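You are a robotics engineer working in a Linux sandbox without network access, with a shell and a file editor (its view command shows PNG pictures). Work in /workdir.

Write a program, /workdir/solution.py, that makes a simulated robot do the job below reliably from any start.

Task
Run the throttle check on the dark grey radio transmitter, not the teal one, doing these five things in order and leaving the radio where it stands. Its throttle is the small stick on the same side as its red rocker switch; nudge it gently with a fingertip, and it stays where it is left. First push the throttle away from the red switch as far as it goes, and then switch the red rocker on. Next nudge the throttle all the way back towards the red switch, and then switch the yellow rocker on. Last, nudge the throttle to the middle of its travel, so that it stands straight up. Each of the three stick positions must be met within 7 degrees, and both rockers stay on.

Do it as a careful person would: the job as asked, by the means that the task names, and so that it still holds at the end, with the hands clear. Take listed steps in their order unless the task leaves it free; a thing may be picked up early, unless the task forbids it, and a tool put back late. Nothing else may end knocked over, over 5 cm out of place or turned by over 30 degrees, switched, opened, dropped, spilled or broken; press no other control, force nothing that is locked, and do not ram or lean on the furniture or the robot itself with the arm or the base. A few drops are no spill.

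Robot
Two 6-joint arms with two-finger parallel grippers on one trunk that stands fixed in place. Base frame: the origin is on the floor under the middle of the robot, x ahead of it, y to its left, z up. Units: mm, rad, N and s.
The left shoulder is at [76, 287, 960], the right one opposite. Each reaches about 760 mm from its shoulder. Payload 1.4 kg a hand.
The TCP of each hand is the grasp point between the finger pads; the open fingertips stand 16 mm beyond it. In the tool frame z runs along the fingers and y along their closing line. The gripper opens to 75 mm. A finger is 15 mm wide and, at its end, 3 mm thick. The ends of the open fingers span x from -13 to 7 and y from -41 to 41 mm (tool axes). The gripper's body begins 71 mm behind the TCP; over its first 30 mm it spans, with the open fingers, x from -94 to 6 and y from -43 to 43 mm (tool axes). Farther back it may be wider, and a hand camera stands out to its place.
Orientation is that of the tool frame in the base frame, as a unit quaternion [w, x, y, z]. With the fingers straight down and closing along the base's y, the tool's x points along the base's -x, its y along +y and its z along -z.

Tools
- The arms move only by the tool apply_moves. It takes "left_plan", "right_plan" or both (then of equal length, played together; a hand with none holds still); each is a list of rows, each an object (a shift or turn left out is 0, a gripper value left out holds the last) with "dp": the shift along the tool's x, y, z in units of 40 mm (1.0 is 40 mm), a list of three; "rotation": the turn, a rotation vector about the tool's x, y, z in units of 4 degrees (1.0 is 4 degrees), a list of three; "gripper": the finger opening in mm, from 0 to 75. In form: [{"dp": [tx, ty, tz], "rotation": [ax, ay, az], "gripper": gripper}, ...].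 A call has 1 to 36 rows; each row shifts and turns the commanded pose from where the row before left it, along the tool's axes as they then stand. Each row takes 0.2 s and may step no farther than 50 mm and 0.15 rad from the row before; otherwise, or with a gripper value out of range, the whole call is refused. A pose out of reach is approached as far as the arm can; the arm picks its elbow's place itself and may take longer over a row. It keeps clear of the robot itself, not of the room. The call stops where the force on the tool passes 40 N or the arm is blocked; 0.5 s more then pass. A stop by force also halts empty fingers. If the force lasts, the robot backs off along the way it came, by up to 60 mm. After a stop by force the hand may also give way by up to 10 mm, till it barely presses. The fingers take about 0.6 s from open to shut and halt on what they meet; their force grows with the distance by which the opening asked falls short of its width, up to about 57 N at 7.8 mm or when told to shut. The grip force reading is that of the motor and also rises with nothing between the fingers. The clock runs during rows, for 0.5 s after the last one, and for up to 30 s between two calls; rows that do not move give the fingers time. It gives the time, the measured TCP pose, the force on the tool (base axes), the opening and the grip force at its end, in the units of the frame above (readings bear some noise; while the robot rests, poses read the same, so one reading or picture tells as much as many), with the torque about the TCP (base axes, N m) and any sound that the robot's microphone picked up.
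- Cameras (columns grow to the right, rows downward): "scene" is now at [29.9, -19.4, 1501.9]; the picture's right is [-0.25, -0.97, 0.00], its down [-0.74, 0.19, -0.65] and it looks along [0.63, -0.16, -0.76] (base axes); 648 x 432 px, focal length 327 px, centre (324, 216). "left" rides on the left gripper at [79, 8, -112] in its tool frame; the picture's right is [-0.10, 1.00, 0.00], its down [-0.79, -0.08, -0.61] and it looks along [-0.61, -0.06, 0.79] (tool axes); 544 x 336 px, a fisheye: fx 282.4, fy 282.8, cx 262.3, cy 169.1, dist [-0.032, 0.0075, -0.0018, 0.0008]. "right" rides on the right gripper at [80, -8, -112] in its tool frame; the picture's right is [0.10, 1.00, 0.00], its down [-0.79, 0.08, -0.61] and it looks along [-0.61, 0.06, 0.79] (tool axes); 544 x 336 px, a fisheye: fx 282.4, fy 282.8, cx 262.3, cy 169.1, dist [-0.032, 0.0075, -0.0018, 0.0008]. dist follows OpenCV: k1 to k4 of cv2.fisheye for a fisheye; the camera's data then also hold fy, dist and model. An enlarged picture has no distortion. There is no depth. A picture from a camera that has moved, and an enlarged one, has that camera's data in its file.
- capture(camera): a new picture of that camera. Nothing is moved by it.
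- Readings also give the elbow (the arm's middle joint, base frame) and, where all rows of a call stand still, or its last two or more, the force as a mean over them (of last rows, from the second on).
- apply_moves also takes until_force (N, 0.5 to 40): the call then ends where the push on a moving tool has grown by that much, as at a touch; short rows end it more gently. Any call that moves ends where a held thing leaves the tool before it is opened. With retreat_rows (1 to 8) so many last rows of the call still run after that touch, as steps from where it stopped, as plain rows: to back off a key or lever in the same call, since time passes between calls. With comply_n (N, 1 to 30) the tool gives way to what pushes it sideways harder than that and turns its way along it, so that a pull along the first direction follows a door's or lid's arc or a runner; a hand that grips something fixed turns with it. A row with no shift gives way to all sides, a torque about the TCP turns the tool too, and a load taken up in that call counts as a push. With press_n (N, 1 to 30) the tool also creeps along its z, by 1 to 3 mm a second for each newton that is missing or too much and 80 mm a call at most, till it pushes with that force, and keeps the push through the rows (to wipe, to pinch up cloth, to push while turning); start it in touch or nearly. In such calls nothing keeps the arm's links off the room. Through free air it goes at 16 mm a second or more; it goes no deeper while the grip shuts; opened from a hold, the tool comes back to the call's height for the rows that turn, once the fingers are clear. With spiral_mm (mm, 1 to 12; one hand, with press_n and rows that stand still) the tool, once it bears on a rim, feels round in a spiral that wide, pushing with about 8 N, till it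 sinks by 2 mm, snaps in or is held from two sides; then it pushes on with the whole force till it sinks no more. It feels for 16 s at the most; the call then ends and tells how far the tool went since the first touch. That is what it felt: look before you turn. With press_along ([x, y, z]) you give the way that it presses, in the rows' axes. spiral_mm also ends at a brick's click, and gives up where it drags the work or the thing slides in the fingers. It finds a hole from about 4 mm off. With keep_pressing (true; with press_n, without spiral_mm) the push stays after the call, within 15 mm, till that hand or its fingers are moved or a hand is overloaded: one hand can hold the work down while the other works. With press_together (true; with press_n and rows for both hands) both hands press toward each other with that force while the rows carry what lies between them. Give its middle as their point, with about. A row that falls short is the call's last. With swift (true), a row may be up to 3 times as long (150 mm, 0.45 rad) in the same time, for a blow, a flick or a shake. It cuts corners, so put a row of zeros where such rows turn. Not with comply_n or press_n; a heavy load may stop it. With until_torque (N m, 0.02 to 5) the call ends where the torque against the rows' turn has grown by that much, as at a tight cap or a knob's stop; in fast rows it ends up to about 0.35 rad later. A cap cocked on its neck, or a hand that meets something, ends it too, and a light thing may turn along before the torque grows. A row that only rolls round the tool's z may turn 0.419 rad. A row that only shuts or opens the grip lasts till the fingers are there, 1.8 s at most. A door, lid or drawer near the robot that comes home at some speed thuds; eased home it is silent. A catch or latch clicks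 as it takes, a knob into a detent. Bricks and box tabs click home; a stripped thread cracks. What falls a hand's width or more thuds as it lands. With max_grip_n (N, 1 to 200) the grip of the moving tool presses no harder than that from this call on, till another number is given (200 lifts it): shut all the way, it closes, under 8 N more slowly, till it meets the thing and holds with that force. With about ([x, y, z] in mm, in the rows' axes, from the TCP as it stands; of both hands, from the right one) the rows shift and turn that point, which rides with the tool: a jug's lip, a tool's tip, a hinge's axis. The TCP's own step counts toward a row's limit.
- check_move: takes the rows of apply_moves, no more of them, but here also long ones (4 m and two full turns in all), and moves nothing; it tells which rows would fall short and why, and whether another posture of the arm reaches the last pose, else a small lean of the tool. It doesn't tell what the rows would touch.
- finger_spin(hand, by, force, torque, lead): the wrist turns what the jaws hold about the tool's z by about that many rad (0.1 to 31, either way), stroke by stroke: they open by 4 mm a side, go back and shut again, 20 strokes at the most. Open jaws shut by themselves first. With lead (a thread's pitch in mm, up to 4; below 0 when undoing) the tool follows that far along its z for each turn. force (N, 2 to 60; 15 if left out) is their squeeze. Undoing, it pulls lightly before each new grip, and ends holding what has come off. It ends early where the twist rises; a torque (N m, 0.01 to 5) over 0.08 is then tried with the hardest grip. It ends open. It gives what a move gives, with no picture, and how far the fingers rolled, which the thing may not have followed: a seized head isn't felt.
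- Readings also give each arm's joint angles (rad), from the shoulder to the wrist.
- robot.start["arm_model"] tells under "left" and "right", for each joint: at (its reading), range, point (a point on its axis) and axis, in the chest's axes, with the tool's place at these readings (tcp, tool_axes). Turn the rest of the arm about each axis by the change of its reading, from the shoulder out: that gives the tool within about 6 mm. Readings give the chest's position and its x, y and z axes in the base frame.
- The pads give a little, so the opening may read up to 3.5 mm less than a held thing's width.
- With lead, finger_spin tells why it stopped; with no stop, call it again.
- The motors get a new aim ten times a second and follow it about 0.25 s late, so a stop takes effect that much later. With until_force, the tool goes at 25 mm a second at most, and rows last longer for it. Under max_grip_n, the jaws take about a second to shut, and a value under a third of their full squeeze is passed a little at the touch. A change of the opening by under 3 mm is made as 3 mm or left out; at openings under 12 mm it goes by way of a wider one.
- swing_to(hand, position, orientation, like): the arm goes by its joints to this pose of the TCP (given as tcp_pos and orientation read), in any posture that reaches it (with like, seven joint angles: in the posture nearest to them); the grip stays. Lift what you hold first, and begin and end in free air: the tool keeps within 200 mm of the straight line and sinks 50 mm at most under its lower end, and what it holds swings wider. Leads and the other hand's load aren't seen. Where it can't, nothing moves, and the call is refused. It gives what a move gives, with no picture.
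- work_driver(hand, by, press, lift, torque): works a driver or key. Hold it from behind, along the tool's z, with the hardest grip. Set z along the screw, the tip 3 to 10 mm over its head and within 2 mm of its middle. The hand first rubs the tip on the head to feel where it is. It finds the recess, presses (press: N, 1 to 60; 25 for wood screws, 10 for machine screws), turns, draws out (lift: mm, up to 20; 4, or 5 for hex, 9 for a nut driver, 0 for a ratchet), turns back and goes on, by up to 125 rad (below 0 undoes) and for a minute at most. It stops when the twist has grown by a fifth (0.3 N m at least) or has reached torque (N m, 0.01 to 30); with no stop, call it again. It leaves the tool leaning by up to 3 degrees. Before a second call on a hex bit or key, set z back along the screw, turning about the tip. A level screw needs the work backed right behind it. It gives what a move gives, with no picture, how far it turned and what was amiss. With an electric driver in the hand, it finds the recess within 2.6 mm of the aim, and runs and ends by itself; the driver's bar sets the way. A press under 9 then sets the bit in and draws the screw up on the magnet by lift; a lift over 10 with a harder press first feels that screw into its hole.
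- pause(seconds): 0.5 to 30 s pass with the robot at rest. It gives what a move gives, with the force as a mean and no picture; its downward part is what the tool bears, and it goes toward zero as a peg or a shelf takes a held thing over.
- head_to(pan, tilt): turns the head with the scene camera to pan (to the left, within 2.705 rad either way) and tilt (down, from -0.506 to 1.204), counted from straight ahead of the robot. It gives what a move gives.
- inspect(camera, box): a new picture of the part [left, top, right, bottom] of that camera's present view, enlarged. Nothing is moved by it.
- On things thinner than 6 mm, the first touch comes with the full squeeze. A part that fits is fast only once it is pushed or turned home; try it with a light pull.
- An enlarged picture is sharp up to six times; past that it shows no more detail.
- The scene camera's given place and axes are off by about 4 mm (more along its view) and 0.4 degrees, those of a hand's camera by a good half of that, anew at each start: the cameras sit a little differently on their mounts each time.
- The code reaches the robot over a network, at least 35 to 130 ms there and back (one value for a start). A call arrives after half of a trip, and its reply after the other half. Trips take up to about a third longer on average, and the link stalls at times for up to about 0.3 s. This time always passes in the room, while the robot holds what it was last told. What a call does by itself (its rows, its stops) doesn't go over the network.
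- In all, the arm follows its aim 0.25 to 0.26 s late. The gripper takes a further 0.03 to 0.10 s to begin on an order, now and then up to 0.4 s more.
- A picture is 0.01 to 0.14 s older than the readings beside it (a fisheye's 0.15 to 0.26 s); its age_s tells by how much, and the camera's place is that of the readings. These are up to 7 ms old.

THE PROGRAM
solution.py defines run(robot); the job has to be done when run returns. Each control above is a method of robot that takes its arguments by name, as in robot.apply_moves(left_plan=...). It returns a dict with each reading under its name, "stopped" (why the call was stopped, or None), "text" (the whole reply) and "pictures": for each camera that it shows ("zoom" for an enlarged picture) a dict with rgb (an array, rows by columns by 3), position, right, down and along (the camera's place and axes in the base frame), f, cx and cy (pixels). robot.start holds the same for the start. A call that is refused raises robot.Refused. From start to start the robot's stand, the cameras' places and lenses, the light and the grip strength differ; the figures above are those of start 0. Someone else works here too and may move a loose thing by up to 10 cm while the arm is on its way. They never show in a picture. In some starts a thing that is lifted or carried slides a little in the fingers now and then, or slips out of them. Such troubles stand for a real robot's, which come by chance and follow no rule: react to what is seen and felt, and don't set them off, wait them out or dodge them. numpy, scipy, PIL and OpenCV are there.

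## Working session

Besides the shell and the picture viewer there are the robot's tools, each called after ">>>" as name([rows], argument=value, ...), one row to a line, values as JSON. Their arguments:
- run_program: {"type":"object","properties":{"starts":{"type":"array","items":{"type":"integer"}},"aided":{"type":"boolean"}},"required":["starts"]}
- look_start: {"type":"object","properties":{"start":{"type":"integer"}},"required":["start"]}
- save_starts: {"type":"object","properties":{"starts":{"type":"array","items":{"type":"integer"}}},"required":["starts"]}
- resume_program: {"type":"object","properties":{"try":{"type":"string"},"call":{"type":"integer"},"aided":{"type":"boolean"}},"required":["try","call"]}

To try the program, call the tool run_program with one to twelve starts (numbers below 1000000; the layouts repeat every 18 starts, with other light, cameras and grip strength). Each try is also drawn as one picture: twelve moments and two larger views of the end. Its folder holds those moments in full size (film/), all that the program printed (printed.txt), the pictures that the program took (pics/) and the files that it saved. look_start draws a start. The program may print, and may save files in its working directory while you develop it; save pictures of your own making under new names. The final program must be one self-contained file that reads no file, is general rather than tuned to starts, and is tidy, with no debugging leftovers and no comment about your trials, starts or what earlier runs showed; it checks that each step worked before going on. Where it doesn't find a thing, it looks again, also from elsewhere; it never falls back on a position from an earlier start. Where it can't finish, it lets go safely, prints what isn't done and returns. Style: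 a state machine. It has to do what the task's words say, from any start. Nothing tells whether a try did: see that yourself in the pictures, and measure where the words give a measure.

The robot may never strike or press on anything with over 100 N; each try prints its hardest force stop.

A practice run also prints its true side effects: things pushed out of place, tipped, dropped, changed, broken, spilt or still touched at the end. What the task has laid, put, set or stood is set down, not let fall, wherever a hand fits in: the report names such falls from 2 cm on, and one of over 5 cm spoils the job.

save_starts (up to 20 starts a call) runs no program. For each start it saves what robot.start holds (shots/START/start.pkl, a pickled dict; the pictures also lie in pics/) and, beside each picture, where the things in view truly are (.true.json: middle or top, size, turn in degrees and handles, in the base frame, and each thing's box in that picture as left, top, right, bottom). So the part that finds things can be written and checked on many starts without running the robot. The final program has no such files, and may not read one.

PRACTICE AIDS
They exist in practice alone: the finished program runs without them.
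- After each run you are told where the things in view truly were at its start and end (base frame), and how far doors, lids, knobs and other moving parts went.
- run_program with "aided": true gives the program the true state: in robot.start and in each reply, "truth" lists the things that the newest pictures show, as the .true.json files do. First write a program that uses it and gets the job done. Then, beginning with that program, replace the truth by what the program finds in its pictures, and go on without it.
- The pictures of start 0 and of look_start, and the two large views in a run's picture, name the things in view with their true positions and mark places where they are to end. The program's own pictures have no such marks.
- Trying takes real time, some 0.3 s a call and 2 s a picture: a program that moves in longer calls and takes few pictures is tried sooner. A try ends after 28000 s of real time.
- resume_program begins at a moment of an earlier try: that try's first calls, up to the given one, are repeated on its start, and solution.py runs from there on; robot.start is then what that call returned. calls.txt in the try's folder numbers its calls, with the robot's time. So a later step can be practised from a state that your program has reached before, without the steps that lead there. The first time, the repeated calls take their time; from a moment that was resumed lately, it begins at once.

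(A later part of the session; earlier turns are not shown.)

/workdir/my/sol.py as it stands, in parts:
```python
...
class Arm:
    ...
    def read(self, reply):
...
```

View /workdir/runs/031_start989/film.png

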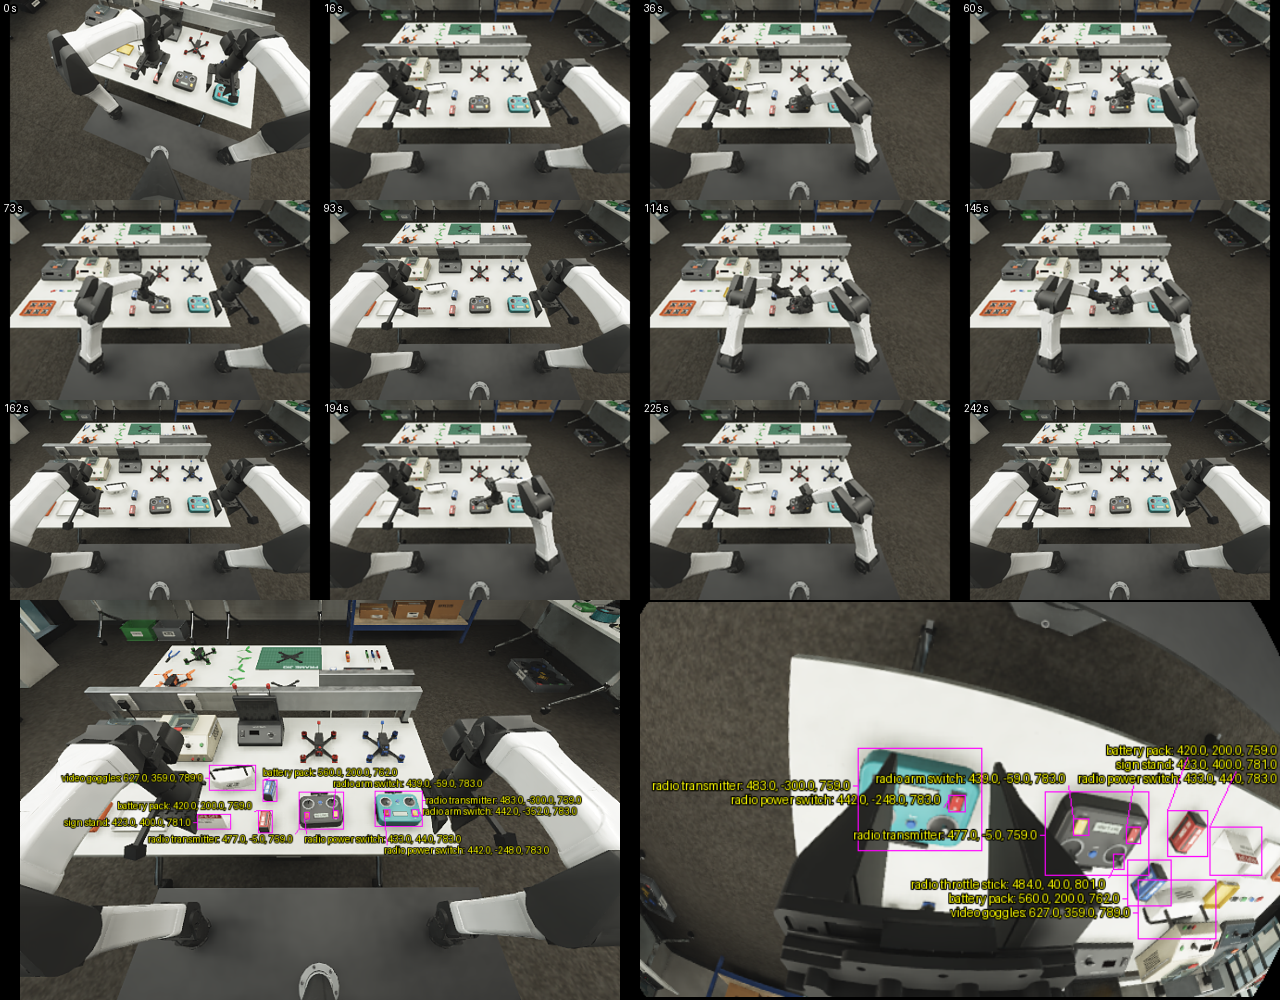

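>>> run_program(starts=[4567,5678,6789,7890,81234,92345])

```text
start 4567: the program ran to its end; ended at 247 s after 197 calls; force stops 0; side effects: none; picture: runs/032_start4567/film.png
truly, at the start (base frame, mm): radio throttle stick middle [485.0, -5.0, 800.0], turned to -13.0 degrees (shut -26.0, open 26.0); radio power switch middle [442.0, 2.0, 783.0], turned to -7.0 degrees (shut -7.0, open 7.0); radio arm switch middle [442.0, -102.0, 783.0], turned to -7.0 degrees (shut -7.0, open 7.0); battery pack middle [420.0, 150.0, 759.0], turned 0.0 degrees; radio roll stick middle [492.0, -95.0, 801.0], turned to 0.0 degrees (shut -26.0, open 26.0); radio transmitter middle [483.0, -50.0, 759.0], turned -90.0 degrees; radio power switch middle [442.0, -298.0, 783.0], turned to -7.0 degrees (shut -7.0, open 7.0); radio throttle stick middle [479.0, -305.0, 797.0], turned to -26.0 degrees (shut -26.0, open 26.0); sign stand middle [423.0, 350.0, 781.0], turned -90.0 degrees; battery pack middle [560.0, 150.0, 762.0], turned -6.0 degrees; radio transmitter middle [483.0, -350.0, 759.0], turned -90.0 degrees; radio arm switch middle [442.0, -402.0, 783.0], turned to -7.0 degrees (shut -7.0, open 7.0); radio roll stick middle [492.0, -395.0, 801.0], turned to 0.0 degrees (shut -26.0, open 26.0)
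truly, at the end (base frame, mm): radio throttle stick middle [500.0, -4.0, 801.0], turned to 1.3 degrees (shut -26.0, open 26.0); radio power switch middle [449.0, 3.0, 783.0], turned to 7.0 degrees (shut -7.0, open 7.0); radio arm switch middle [448.0, -101.0, 783.0], turned to 7.0 degrees (shut -7.0, open 7.0); radio power switch middle [442.0, -298.0, 783.0], turned to -7.0 degrees (shut -7.0, open 7.0); sign stand middle [423.0, 350.0, 781.0], turned -90.0 degrees; radio throttle stick middle [479.0, -305.0, 797.0], turned to -26.0 degrees (shut -26.0, open 26.0); radio arm switch middle [442.0, -402.0, 783.0], turned to -7.0 degrees (shut -7.0, open 7.0); radio roll stick middle [492.0, -395.0, 801.0], turned to 0.0 degrees (shut -26.0, open 26.0); radio transmitter middle [483.0, -350.0, 759.0], turned -90.0 degrees; radio bind button middle [496.0, -350.0, 781.0], slid to -0.0 (shut 0.0, open 3.0); battery pack middle [420.0, 150.0, 759.0], turned 0.0 degrees; radio roll stick middle [498.0, -94.0, 801.0], turned to 0.0 degrees (shut -26.0, open 26.0); radio transmitter middle [490.0, -49.0, 759.0], turned -91.0 degrees; radio bind button middle [503.0, -49.0, 781.0], slid to -0.0 (shut 0.0, open 3.0); battery pack middle [560.0, 150.0, 762.0], turned -6.0 degrees; video goggles middle [627.0, 308.0, 789.0], turned -80.0 degrees
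truly, parts that move: radio throttle stick turns from -26 (shut) to 26 (open) degrees: -13 at the start, -13 to 20.9 on the way, 20.9 at the end; radio power switch turns from -7 (shut) to 7 (open) degrees: -7 at the start, -7 to -7 on the way, -7 at the end; radio arm switch turns from -7 (shut) to 7 (open) degrees: -7 at the start, -7 to -7 on the way, -7 at the end; radio roll stick turns from -26 (shut) to 26 (open) degrees: 0 at the start, 0 to 0 on the way, 0 at the end; radio power switch turns from -7 (shut) to 7 (open) degrees: -7 at the start, -7 to -7 on the way, -7 at the end; radio throttle stick turns from -26 (shut) to 26 (open) degrees: -26 at the start, -26 to -26 on the way, -26 at the end; radio arm switch turns from -7 (shut) to 7 (open) degrees: -7 at the start, -7 to -7 on the way, -7 at the end; radio roll stick turns from -26 (shut) to 26 (open) degrees: 0 at the start, 0 to 0 on the way, 0 at the end
done: throttle pushed away from the red switch (+26.0 degrees)
done: red rocker switched on (+6.5 degrees)
done: throttle nudged back towards the red switch (-26.0 degrees)
done: yellow rocker switched on (+7.0 degrees)
done: throttle nudged to the middle (+1.0 degrees)
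done: last look with the hands clear (+1.0 degrees)

start 5678: the program ran to its end; ended at 234 s after 191 calls; force stops 0; side effects: none; picture: runs/032_start5678/film.png
truly, at the start (base frame, mm): radio throttle stick middle [485.0, 45.0, 800.0], turned to -13.0 degrees (shut -26.0, open 26.0); radio power switch middle [442.0, 52.0, 783.0], turned to -7.0 degrees (shut -7.0, open 7.0); radio arm switch middle [442.0, -52.0, 783.0], turned to -7.0 degrees (shut -7.0, open 7.0); battery pack middle [420.0, 200.0, 759.0], turned 0.0 degrees; radio roll stick middle [492.0, -45.0, 801.0], turned to 0.0 degrees (shut -26.0, open 26.0); radio power switch middle [442.0, -248.0, 783.0], turned to -7.0 degrees (shut -7.0, open 7.0); radio transmitter middle [483.0, 0.0, 759.0], turned -90.0 degrees; radio throttle stick middle [479.0, -255.0, 797.0], turned to -26.0 degrees (shut -26.0, open 26.0); battery pack middle [560.0, 200.0, 762.0], turned -6.0 degrees; sign stand middle [423.0, 400.0, 781.0], turned -90.0 degrees; radio transmitter middle [483.0, -300.0, 759.0], turned -90.0 degrees; radio bind button middle [496.0, -300.0, 781.0], slid to -0.0 (shut 0.0, open 3.0); radio arm switch middle [442.0, -352.0, 783.0], turned to -7.0 degrees (shut -7.0, open 7.0); radio roll stick middle [492.0, -345.0, 801.0], turned to 0.0 degrees (shut -26.0, open 26.0)
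truly, at the end (base frame, mm): radio throttle stick middle [495.0, 44.0, 801.0], turned to 0.2 degrees (shut -26.0, open 26.0); radio power switch middle [445.0, 52.0, 783.0], turned to 7.0 degrees (shut -7.0, open 7.0); radio arm switch middle [444.0, -52.0, 783.0], turned to 7.0 degrees (shut -7.0, open 7.0); radio arm switch middle [442.0, -352.0, 783.0], turned to -7.0 degrees (shut -7.0, open 7.0); radio power switch middle [442.0, -248.0, 783.0], turned to -7.0 degrees (shut -7.0, open 7.0); sign stand middle [423.0, 400.0, 781.0], turned -90.0 degrees; radio throttle stick middle [479.0, -255.0, 797.0], turned to -26.0 degrees (shut -26.0, open 26.0); battery pack middle [420.0, 200.0, 759.0], turned 0.0 degrees; radio roll stick middle [492.0, -345.0, 801.0], turned to 0.0 degrees (shut -26.0, open 26.0); radio transmitter middle [483.0, -300.0, 759.0], turned -90.0 degrees; radio bind button middle [496.0, -300.0, 781.0], slid to -0.0 (shut 0.0, open 3.0); battery pack middle [560.0, 200.0, 762.0], turned -6.0 degrees; radio roll stick middle [494.0, -46.0, 801.0], turned to -0.1 degrees (shut -26.0, open 26.0); video goggles middle [627.0, 358.0, 789.0], turned -80.0 degrees; radio transmitter middle [486.0, -1.0, 759.0], turned -90.0 degrees; radio bind button middle [499.0, -1.0, 781.0], slid to -0.0 (shut 0.0, open 3.0)
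truly, parts that move: radio throttle stick turns from -26 (shut) to 26 (open) degrees: -13 at the start, -13 to 26 on the way, 26 at the end; radio power switch turns from -7 (shut) to 7 (open) degrees: -7 at the start, -7 to -7 on the way, -7 at the end; radio arm switch turns from -7 (shut) to 7 (open) degrees: -7 at the start, -7 to -7 on the way, -7 at the end; radio roll stick turns from -26 (shut) to 26 (open) degrees: 0 at the start, 0 to 0 on the way, 0 at the end; radio power switch turns from -7 (shut) to 7 (open) degrees: -7 at the start, -7 to -7 on the way, -7 at the end; radio throttle stick turns from -26 (shut) to 26 (open) degrees: -26 at the start, -26 to -26 on the way, -26 at the end; radio bind button slides from 0 (shut) to 3 (open) mm: -0 at the start, -0 to -0 on the way, -0 at the end; radio arm switch turns from -7 (shut) to 7 (open) degrees: -7 at the start, -7 to -7 on the way, -7 at the end
done: throttle pushed away from the red switch (+26.0 degrees)
done: red rocker switched on (+6.0 degrees)
done: throttle nudged back towards the red switch (-25.8 degrees)
done: yellow rocker switched on (+7.5 degrees)
done: throttle nudged to the middle (-0.2 degrees)
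done: last look with the hands clear (-0.2 degrees)

start 6789: the program ran to its end; ended at 236 s after 196 calls; force stops 0; side effects: none; picture: runs/032_start6789/film.png
truly, at the start (base frame, mm): radio throttle stick middle [535.0, 45.0, 800.0], turned to -13.0 degrees (shut -26.0, open 26.0); radio power switch middle [492.0, 52.0, 783.0], turned to -7.0 degrees (shut -7.0, open 7.0); radio arm switch middle [492.0, -52.0, 783.0], turned to -7.0 degrees (shut -7.0, open 7.0); battery pack middle [470.0, 200.0, 759.0], turned 0.0 degrees; radio roll stick middle [542.0, -45.0, 801.0], turned to 0.0 degrees (shut -26.0, open 26.0); radio power switch middle [492.0, -248.0, 783.0], turned to -7.0 degrees (shut -7.0, open 7.0); radio transmitter middle [533.0, 0.0, 759.0], turned -90.0 degrees; radio throttle stick middle [529.0, -255.0, 797.0], turned to -26.0 degrees (shut -26.0, open 26.0); sign stand middle [473.0, 400.0, 781.0], turned -90.0 degrees; battery pack middle [610.0, 200.0, 762.0], turned -6.0 degrees; radio transmitter middle [533.0, -300.0, 759.0], turned -90.0 degrees; radio arm switch middle [492.0, -352.0, 783.0], turned to -7.0 degrees (shut -7.0, open 7.0); radio roll stick middle [542.0, -345.0, 801.0], turned to 0.0 degrees (shut -26.0, open 26.0)
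truly, at the end (base frame, mm): radio throttle stick middle [546.0, 45.0, 801.0], turned to 0.7 degrees (shut -26.0, open 26.0); radio power switch middle [496.0, 53.0, 783.0], turned to 7.0 degrees (shut -7.0, open 7.0); radio arm switch middle [495.0, -51.0, 783.0], turned to 7.0 degrees (shut -7.0, open 7.0); radio arm switch middle [492.0, -352.0, 783.0], turned to -7.0 degrees (shut -7.0, open 7.0); radio power switch middle [492.0, -248.0, 783.0], turned to -7.0 degrees (shut -7.0, open 7.0); sign stand middle [473.0, 400.0, 781.0], turned -90.0 degrees; radio throttle stick middle [529.0, -255.0, 797.0], turned to -26.0 degrees (shut -26.0, open 26.0); battery pack middle [470.0, 200.0, 759.0], turned 0.0 degrees; radio roll stick middle [542.0, -345.0, 801.0], turned to 0.0 degrees (shut -26.0, open 26.0); radio transmitter middle [533.0, -300.0, 759.0], turned -90.0 degrees; radio roll stick middle [545.0, -45.0, 801.0], turned to -0.0 degrees (shut -26.0, open 26.0); battery pack middle [610.0, 200.0, 762.0], turned -6.0 degrees
truly, parts that move: radio throttle stick turns from -26 (shut) to 26 (open) degrees: -13 at the start, -13 to 26 on the way, 26 at the end; radio power switch turns from -7 (shut) to 7 (open) degrees: -7 at the start, -7 to -7 on the way, -7 at the end; radio arm switch turns from -7 (shut) to 7 (open) degrees: -7 at the start, -7 to -7 on the way, -7 at the end; radio roll stick turns from -26 (shut) to 26 (open) degrees: 0 at the start, 0 to 0 on the way, 0 at the end; radio power switch turns from -7 (shut) to 7 (open) degrees: -7 at the start, -7 to -7 on the way, -7 at the end; radio throttle stick turns from -26 (shut) to 26 (open) degrees: -26 at the start, -26 to -26 on the way, -26 at the end; radio arm switch turns from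 -7 (shut) to 7 (open) degrees: -7 at the start, -7 to -7 on the way, -7 at the end; radio roll stick turns from -26 (shut) to 26 (open) degrees: 0 at the start, 0 to 0 on the way, 0 at the end
done: throttle pushed away from the red switch (+26.0 degrees)
done: red rocker switched on (+6.0 degrees)
done: throttle nudged back towards the red switch (-24.2 degrees)
done: yellow rocker switched on (+6.0 degrees)
done: throttle nudged to the middle (+0.6 degrees)
done: last look with the hands clear (+0.2 degrees)

start 7890: the program ran to its end; ended at 244 s after 205 calls; force stops 1, the hardest at 40 N; side effects: none; picture: runs/032_start7890/film.png
truly, at the start (base frame, mm): radio throttle stick middle [535.0, 45.0, 800.0], turned to -13.0 degrees (shut -26.0, open 26.0); radio power switch middle [492.0, 52.0, 783.0], turned to -7.0 degrees (shut -7.0, open 7.0); radio arm switch middle [492.0, -52.0, 783.0], turned to -7.0 degrees (shut -7.0, open 7.0); battery pack middle [470.0, 200.0, 759.0], turned 0.0 degrees; radio power switch middle [492.0, -248.0, 783.0], turned to -7.0 degrees (shut -7.0, open 7.0); radio throttle stick middle [529.0, -255.0, 797.0], turned to -26.0 degrees (shut -26.0, open 26.0); radio roll stick middle [542.0, -45.0, 801.0], turned to 0.0 degrees (shut -26.0, open 26.0); radio transmitter middle [533.0, 0.0, 759.0], turned -90.0 degrees; radio arm switch middle [492.0, -352.0, 783.0], turned to -7.0 degrees (shut -7.0, open 7.0); radio transmitter middle [533.0, -300.0, 759.0], turned -90.0 degrees; radio roll stick middle [542.0, -345.0, 801.0], turned to 0.0 degrees (shut -26.0, open 26.0); sign stand middle [473.0, 400.0, 781.0], turned -90.0 degrees; battery pack middle [610.0, 200.0, 762.0], turned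 -6.0 degrees
truly, at the end (base frame, mm): radio throttle stick middle [549.0, 46.0, 801.0], turned to 1.6 degrees (shut -26.0, open 26.0); radio power switch middle [498.0, 54.0, 783.0], turned to 7.0 degrees (shut -7.0, open 7.0); radio arm switch middle [496.0, -50.0, 783.0], turned to 7.0 degrees (shut -7.0, open 7.0); radio power switch middle [492.0, -248.0, 783.0], turned to -7.0 degrees (shut -7.0, open 7.0); radio arm switch middle [492.0, -352.0, 783.0], turned to -7.0 degrees (shut -7.0, open 7.0); sign stand middle [473.0, 400.0, 781.0], turned -90.0 degrees; battery pack middle [470.0, 200.0, 759.0], turned 0.0 degrees; radio throttle stick middle [529.0, -255.0, 797.0], turned to -26.0 degrees (shut -26.0, open 26.0); radio roll stick middle [542.0, -345.0, 801.0], turned to 0.0 degrees (shut -26.0, open 26.0); radio transmitter middle [533.0, -300.0, 759.0], turned -90.0 degrees; radio roll stick middle [546.0, -44.0, 801.0], turned to -0.0 degrees (shut -26.0, open 26.0); battery pack middle [610.0, 200.0, 762.0], turned -6.0 degrees
truly, parts that move: radio throttle stick turns from -26 (shut) to 26 (open) degrees: -13 at the start, -13 to 20 on the way, 20 at the end; radio power switch turns from -7 (shut) to 7 (open) degrees: -7 at the start, -7 to -7 on the way, -7 at the end; radio arm switch turns from -7 (shut) to 7 (open) degrees: -7 at the start, -7 to -7 on the way, -7 at the end; radio power switch turns from -7 (shut) to 7 (open) degrees: -7 at the start, -7 to -7 on the way, -7 at the end; radio throttle stick turns from -26 (shut) to 26 (open) degrees: -26 at the start, -26 to -26 on the way, -26 at the end; radio roll stick turns from -26 (shut) to 26 (open) degrees: 0 at the start, 0 to 0 on the way, 0 at the end; radio arm switch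 turns from -7 (shut) to 7 (open) degrees: -7 at the start, -7 to -7 on the way, -7 at the end; radio roll stick turns from -26 (shut) to 26 (open) degrees: 0 at the start, 0 to 0 on the way, 0 at the end
done: throttle pushed away from the red switch (+26.0 degrees)
done: red rocker switched on (+6.5 degrees)
done: throttle nudged back towards the red switch (-25.8 degrees)
done: yellow rocker switched on (+7.0 degrees)
done: throttle nudged to the middle (+1.4 degrees)
done: last look with the hands clear (+1.4 degrees)

start 81234: the program ran to its end; ended at 229 s after 185 calls; force stops 0; side effects: none; picture: runs/032_start81234/film.png
truly, at the start (base frame, mm): radio throttle stick middle [535.0, 45.0, 800.0], turned to -13.0 degrees (shut -26.0, open 26.0); radio power switch middle [492.0, 52.0, 783.0], turned to -7.0 degrees (shut -7.0, open 7.0); radio arm switch middle [492.0, -52.0, 783.0], turned to -7.0 degrees (shut -7.0, open 7.0); battery pack middle [470.0, 200.0, 759.0], turned 0.0 degrees; radio roll stick middle [542.0, -45.0, 801.0], turned to 0.0 degrees (shut -26.0, open 26.0); radio power switch middle [492.0, -248.0, 783.0], turned to -7.0 degrees (shut -7.0, open 7.0); radio transmitter middle [533.0, 0.0, 759.0], turned -90.0 degrees; sign stand middle [473.0, 400.0, 781.0], turned -90.0 degrees; radio throttle stick middle [529.0, -255.0, 797.0], turned to -26.0 degrees (shut -26.0, open 26.0); battery pack middle [610.0, 200.0, 762.0], turned -6.0 degrees; radio arm switch middle [492.0, -352.0, 783.0], turned to -7.0 degrees (shut -7.0, open 7.0); radio transmitter middle [533.0, -300.0, 759.0], turned -90.0 degrees; radio bind button middle [546.0, -300.0, 781.0], slid to -0.0 (shut 0.0, open 3.0); radio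 roll stick middle [542.0, -345.0, 801.0], turned to 0.0 degrees (shut -26.0, open 26.0)
truly, at the end (base frame, mm): radio throttle stick middle [548.0, 45.0, 801.0], turned to 1.5 degrees (shut -26.0, open 26.0); radio power switch middle [497.0, 53.0, 783.0], turned to 7.0 degrees (shut -7.0, open 7.0); radio arm switch middle [496.0, -51.0, 783.0], turned to 7.0 degrees (shut -7.0, open 7.0); radio power switch middle [492.0, -248.0, 783.0], turned to -7.0 degrees (shut -7.0, open 7.0); radio arm switch middle [492.0, -352.0, 783.0], turned to -7.0 degrees (shut -7.0, open 7.0); sign stand middle [473.0, 400.0, 781.0], turned -90.0 degrees; battery pack middle [470.0, 200.0, 759.0], turned 0.0 degrees; radio throttle stick middle [529.0, -255.0, 797.0], turned to -26.0 degrees (shut -26.0, open 26.0); radio roll stick middle [542.0, -345.0, 801.0], turned to 0.0 degrees (shut -26.0, open 26.0); radio transmitter middle [533.0, -300.0, 759.0], turned -90.0 degrees; radio bind button middle [546.0, -300.0, 781.0], slid to -0.0 (shut 0.0, open 3.0); radio roll stick middle [546.0, -45.0, 801.0], turned to -0.1 degrees (shut -26.0, open 26.0); battery pack middle [610.0, 200.0, 762.0], turned -6.0 degrees
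truly, parts that move: radio throttle stick turns from -26 (shut) to 26 (open) degrees: -13 at the start, -13 to 26 on the way, 26 at the end; radio power switch turns from -7 (shut) to 7 (open) degrees: -7 at the start, -7 to -7 on the way, -7 at the end; radio arm switch turns from -7 (shut) to 7 (open) degrees: -7 at the start, -7 to -7 on the way, -7 at the end; radio roll stick turns from -26 (shut) to 26 (open) degrees: 0 at the start, 0 to 0 on the way, 0 at the end; radio power switch turns from -7 (shut) to 7 (open) degrees: -7 at the start, -7 to -7 on the way, -7 at the end; radio throttle stick turns from -26 (shut) to 26 (open) degrees: -26 at the start, -26 to -26 on the way, -26 at the end; radio arm switch turns from -7 (shut) to 7 (open) degrees: -7 at the start, -7 to -7 on the way, -7 at the end; radio bind button slides from 0 (shut) to 3 (open) mm: -0 at the start, -0 to -0 on the way, -0 at the end
done: throttle pushed away from the red switch (+26.0 degrees)
done: red rocker switched on (+7.5 degrees)
done: throttle nudged back towards the red switch (-25.8 degrees)
done: yellow rocker switched on (+7.0 degrees)
done: throttle nudged to the middle (+1.4 degrees)
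done: last look with the hands clear (+1.4 degrees)

start 92345: the program ran to its end; ended at 235 s after 198 calls; force stops 0; side effects: none; picture: runs/032_start92345/film.png
truly, at the start (base frame, mm): radio power switch middle [442.0, 52.0, 783.0], turned to -7.0 degrees (shut -7.0, open 7.0); radio arm switch middle [442.0, -52.0, 783.0], turned to -7.0 degrees (shut -7.0, open 7.0); battery pack middle [420.0, 200.0, 759.0], turned 0.0 degrees; radio roll stick middle [492.0, -45.0, 801.0], turned to 0.0 degrees (shut -26.0, open 26.0); radio transmitter middle [483.0, 0.0, 759.0], turned -90.0 degrees; radio power switch middle [442.0, -248.0, 783.0], turned to -7.0 degrees (shut -7.0, open 7.0); radio throttle stick middle [479.0, -255.0, 797.0], turned to -26.0 degrees (shut -26.0, open 26.0); sign stand middle [423.0, 400.0, 781.0], turned -90.0 degrees; battery pack middle [560.0, 200.0, 762.0], turned -6.0 degrees; radio transmitter middle [483.0, -300.0, 759.0], turned -90.0 degrees; radio bind button middle [496.0, -300.0, 781.0], slid to -0.0 (shut 0.0, open 3.0); radio arm switch middle [442.0, -352.0, 783.0], turned to -7.0 degrees (shut -7.0, open 7.0); radio roll stick middle [492.0, -345.0, 801.0], turned to 0.0 degrees (shut -26.0, open 26.0)
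truly, at the end (base frame, mm): radio throttle stick middle [503.0, 46.0, 801.0], turned to 1.3 degrees (shut -26.0, open 26.0); radio power switch middle [452.0, 54.0, 783.0], turned to 7.0 degrees (shut -7.0, open 7.0); radio arm switch middle [450.0, -50.0, 783.0], turned to 7.0 degrees (shut -7.0, open 7.0); radio arm switch middle [442.0, -352.0, 783.0], turned to -7.0 degrees (shut -7.0, open 7.0); radio power switch middle [442.0, -248.0, 783.0], turned to -7.0 degrees (shut -7.0, open 7.0); radio throttle stick middle [479.0, -255.0, 797.0], turned to -26.0 degrees (shut -26.0, open 26.0); sign stand middle [423.0, 400.0, 781.0], turned -90.0 degrees; radio roll stick middle [492.0, -345.0, 801.0], turned to 0.0 degrees (shut -26.0, open 26.0); battery pack middle [420.0, 200.0, 759.0], turned 0.0 degrees; radio transmitter middle [483.0, -300.0, 759.0], turned -90.0 degrees; radio bind button middle [496.0, -300.0, 781.0], slid to -0.0 (shut 0.0, open 3.0); battery pack middle [560.0, 200.0, 762.0], turned -6.0 degrees; radio roll stick middle [500.0, -44.0, 801.0], turned to -0.1 degrees (shut -26.0, open 26.0); video goggles middle [627.0, 359.0, 789.0], turned -80.0 degrees
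truly, parts that move: radio power switch turns from -7 (shut) to 7 (open) degrees: -7 at the start, -7 to -7 on the way, -7 at the end; radio arm switch turns from -7 (shut) to 7 (open) degrees: -7 at the start, -7 to -7 on the way, -7 at the end; radio roll stick turns from -26 (shut) to 26 (open) degrees: 0 at the start, 0 to 0 on the way, 0 at the end; radio power switch turns from -7 (shut) to 7 (open) degrees: -7 at the start, -7 to -7 on the way, -7 at the end; radio throttle stick turns from -26 (shut) to 26 (open) degrees: -26 at the start, -26 to -26 on the way, -26 at the end; radio bind button slides from 0 (shut) to 3 (open) mm: -0 at the start, -0 to -0 on the way, -0 at the end; radio arm switch turns from -7 (shut) to 7 (open) degrees: -7 at the start, -7 to -7 on the way, -7 at the end; radio roll stick turns from -26 (shut) to 26 (open) degrees: 0 at the start, 0 to 0 on the way, 0 at the end
done: throttle pushed away from the red switch (+26.0 degrees)
done: red rocker switched on (+8.0 degrees)
done: throttle nudged back towards the red switch (-26.0 degrees)
done: yellow rocker switched on (+7.0 degrees)
done: throttle nudged to the middle (+1.0 degrees)
done: last look with the hands clear (+1.0 degrees)
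```

```bash
cd /workdir/runs/032_start7890; ls; head -3 calls.txt | cut -c1-200; grep -n -i -B6 -A4 "stop" calls.txt | cut -c1-220 | head -40; grep -n head_to calls.txt | cut -c1-80
```

```text
calls.txt
film
film.png
pics
printed.txt
solution.py
1 2.0 s apply_moves
2 4.2 s apply_moves
3 5.5 s head_to
3:3 5.5 s head_to
51:51 63.8 s head_to
54:54 65.2 s head_to
75:75 91.0 s head_to
130:130 160.3 s head_to
133:133 161.6 s head_to
170:170 203.4 s head_to
200:200 242.4 s head_to
203:203 243.8 s head_to
```

```bash
cd /workdir; cmp my/sol.py solution.py && echo same; grep -n -i -E "open\(|pickle|imwrite|truth|\.save|sleep|debug|trial|start [0-9]" solution.py; grep -n "print(" solution.py; python3 -m pyflakes solution.py 2>&1 | head; awk 'length>100' solution.py | wc -l; python3 - <<'E'
import ast,re
t=open('solution.py').read();m=ast.parse(t)
names=set()
for n in ast.walk(m):
    if isinstance(n,(ast.FunctionDef,ast.ClassDef)): names.add(n.name)
for n in m.body:
    if isinstance(n,ast.Assign):
        names|={x.id for x in ast.walk(n.targets[0]) if isinstance(x,ast.Name)}
print('unused:',[n for n in names if len(re.findall(r'\b'+n+r'\b',t))<2 and not n.startswith('__')])
E
```

```text
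same
986:                print(f"{state.name}: {trouble}")
991:        print(f"done: {STEPS[self.to_do.pop(0)]} ({angle:+.1f} degrees)")
1060:            print(f"the throttle stays at {angle:.0f} degrees instead of {goal:.0f}")
1113:                print(f"the {hand.arm.name} hand is not parked: {trouble}")
1114:        print("not done: " + "; ".join(STEPS[state] for state in self.to_do))
python3.13: No module named pyflakes
0
unused: []
```

```bash
cd /workdir/runs/032_start7890; sed -n '62,75p' calls.txt | tr '\n' ';'; echo; sed -n '155,170p' calls.txt | tr '\n' ';'; echo; cat printed.txt; cmp solution.py /workdir/solution.py && echo same
```

```text
62 75.9 s apply_moves;63 76.0 s inspect;64 77.4 s apply_moves;65 77.5 s inspect;66 78.7 s apply_moves;67 78.8 s inspect;68 80.4 s apply_moves;69 81.8 s apply_moves;70 84.0 s apply_moves;71 85.2 s apply_moves;72 85.3 s inspect;73 86.6 s apply_moves;74 90.0 s apply_moves;75 91.0 s head_to;
155 185.2 s inspect;156 187.2 s apply_moves;157 187.3 s inspect;158 188.5 s apply_moves;159 188.6 s inspect;160 190.1 s apply_moves;161 190.1 s inspect;162 192.0 s apply_moves;163 192.1 s inspect;164 193.9 s apply_moves;165 196.1 s apply_moves;166 197.3 s apply_moves;167 197.4 s inspect;168 198.9 s apply_moves;169 202.3 s apply_moves;170 203.4 s head_to;
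done: throttle pushed away from the red switch (+26.0 degrees)
done: red rocker switched on (+6.5 degrees)
done: throttle nudged back towards the red switch (-25.8 degrees)
done: yellow rocker switched on (+7.0 degrees)
done: throttle nudged to the middle (+1.4 degrees)
done: last look with the hands clear (+1.4 degrees)
same
```

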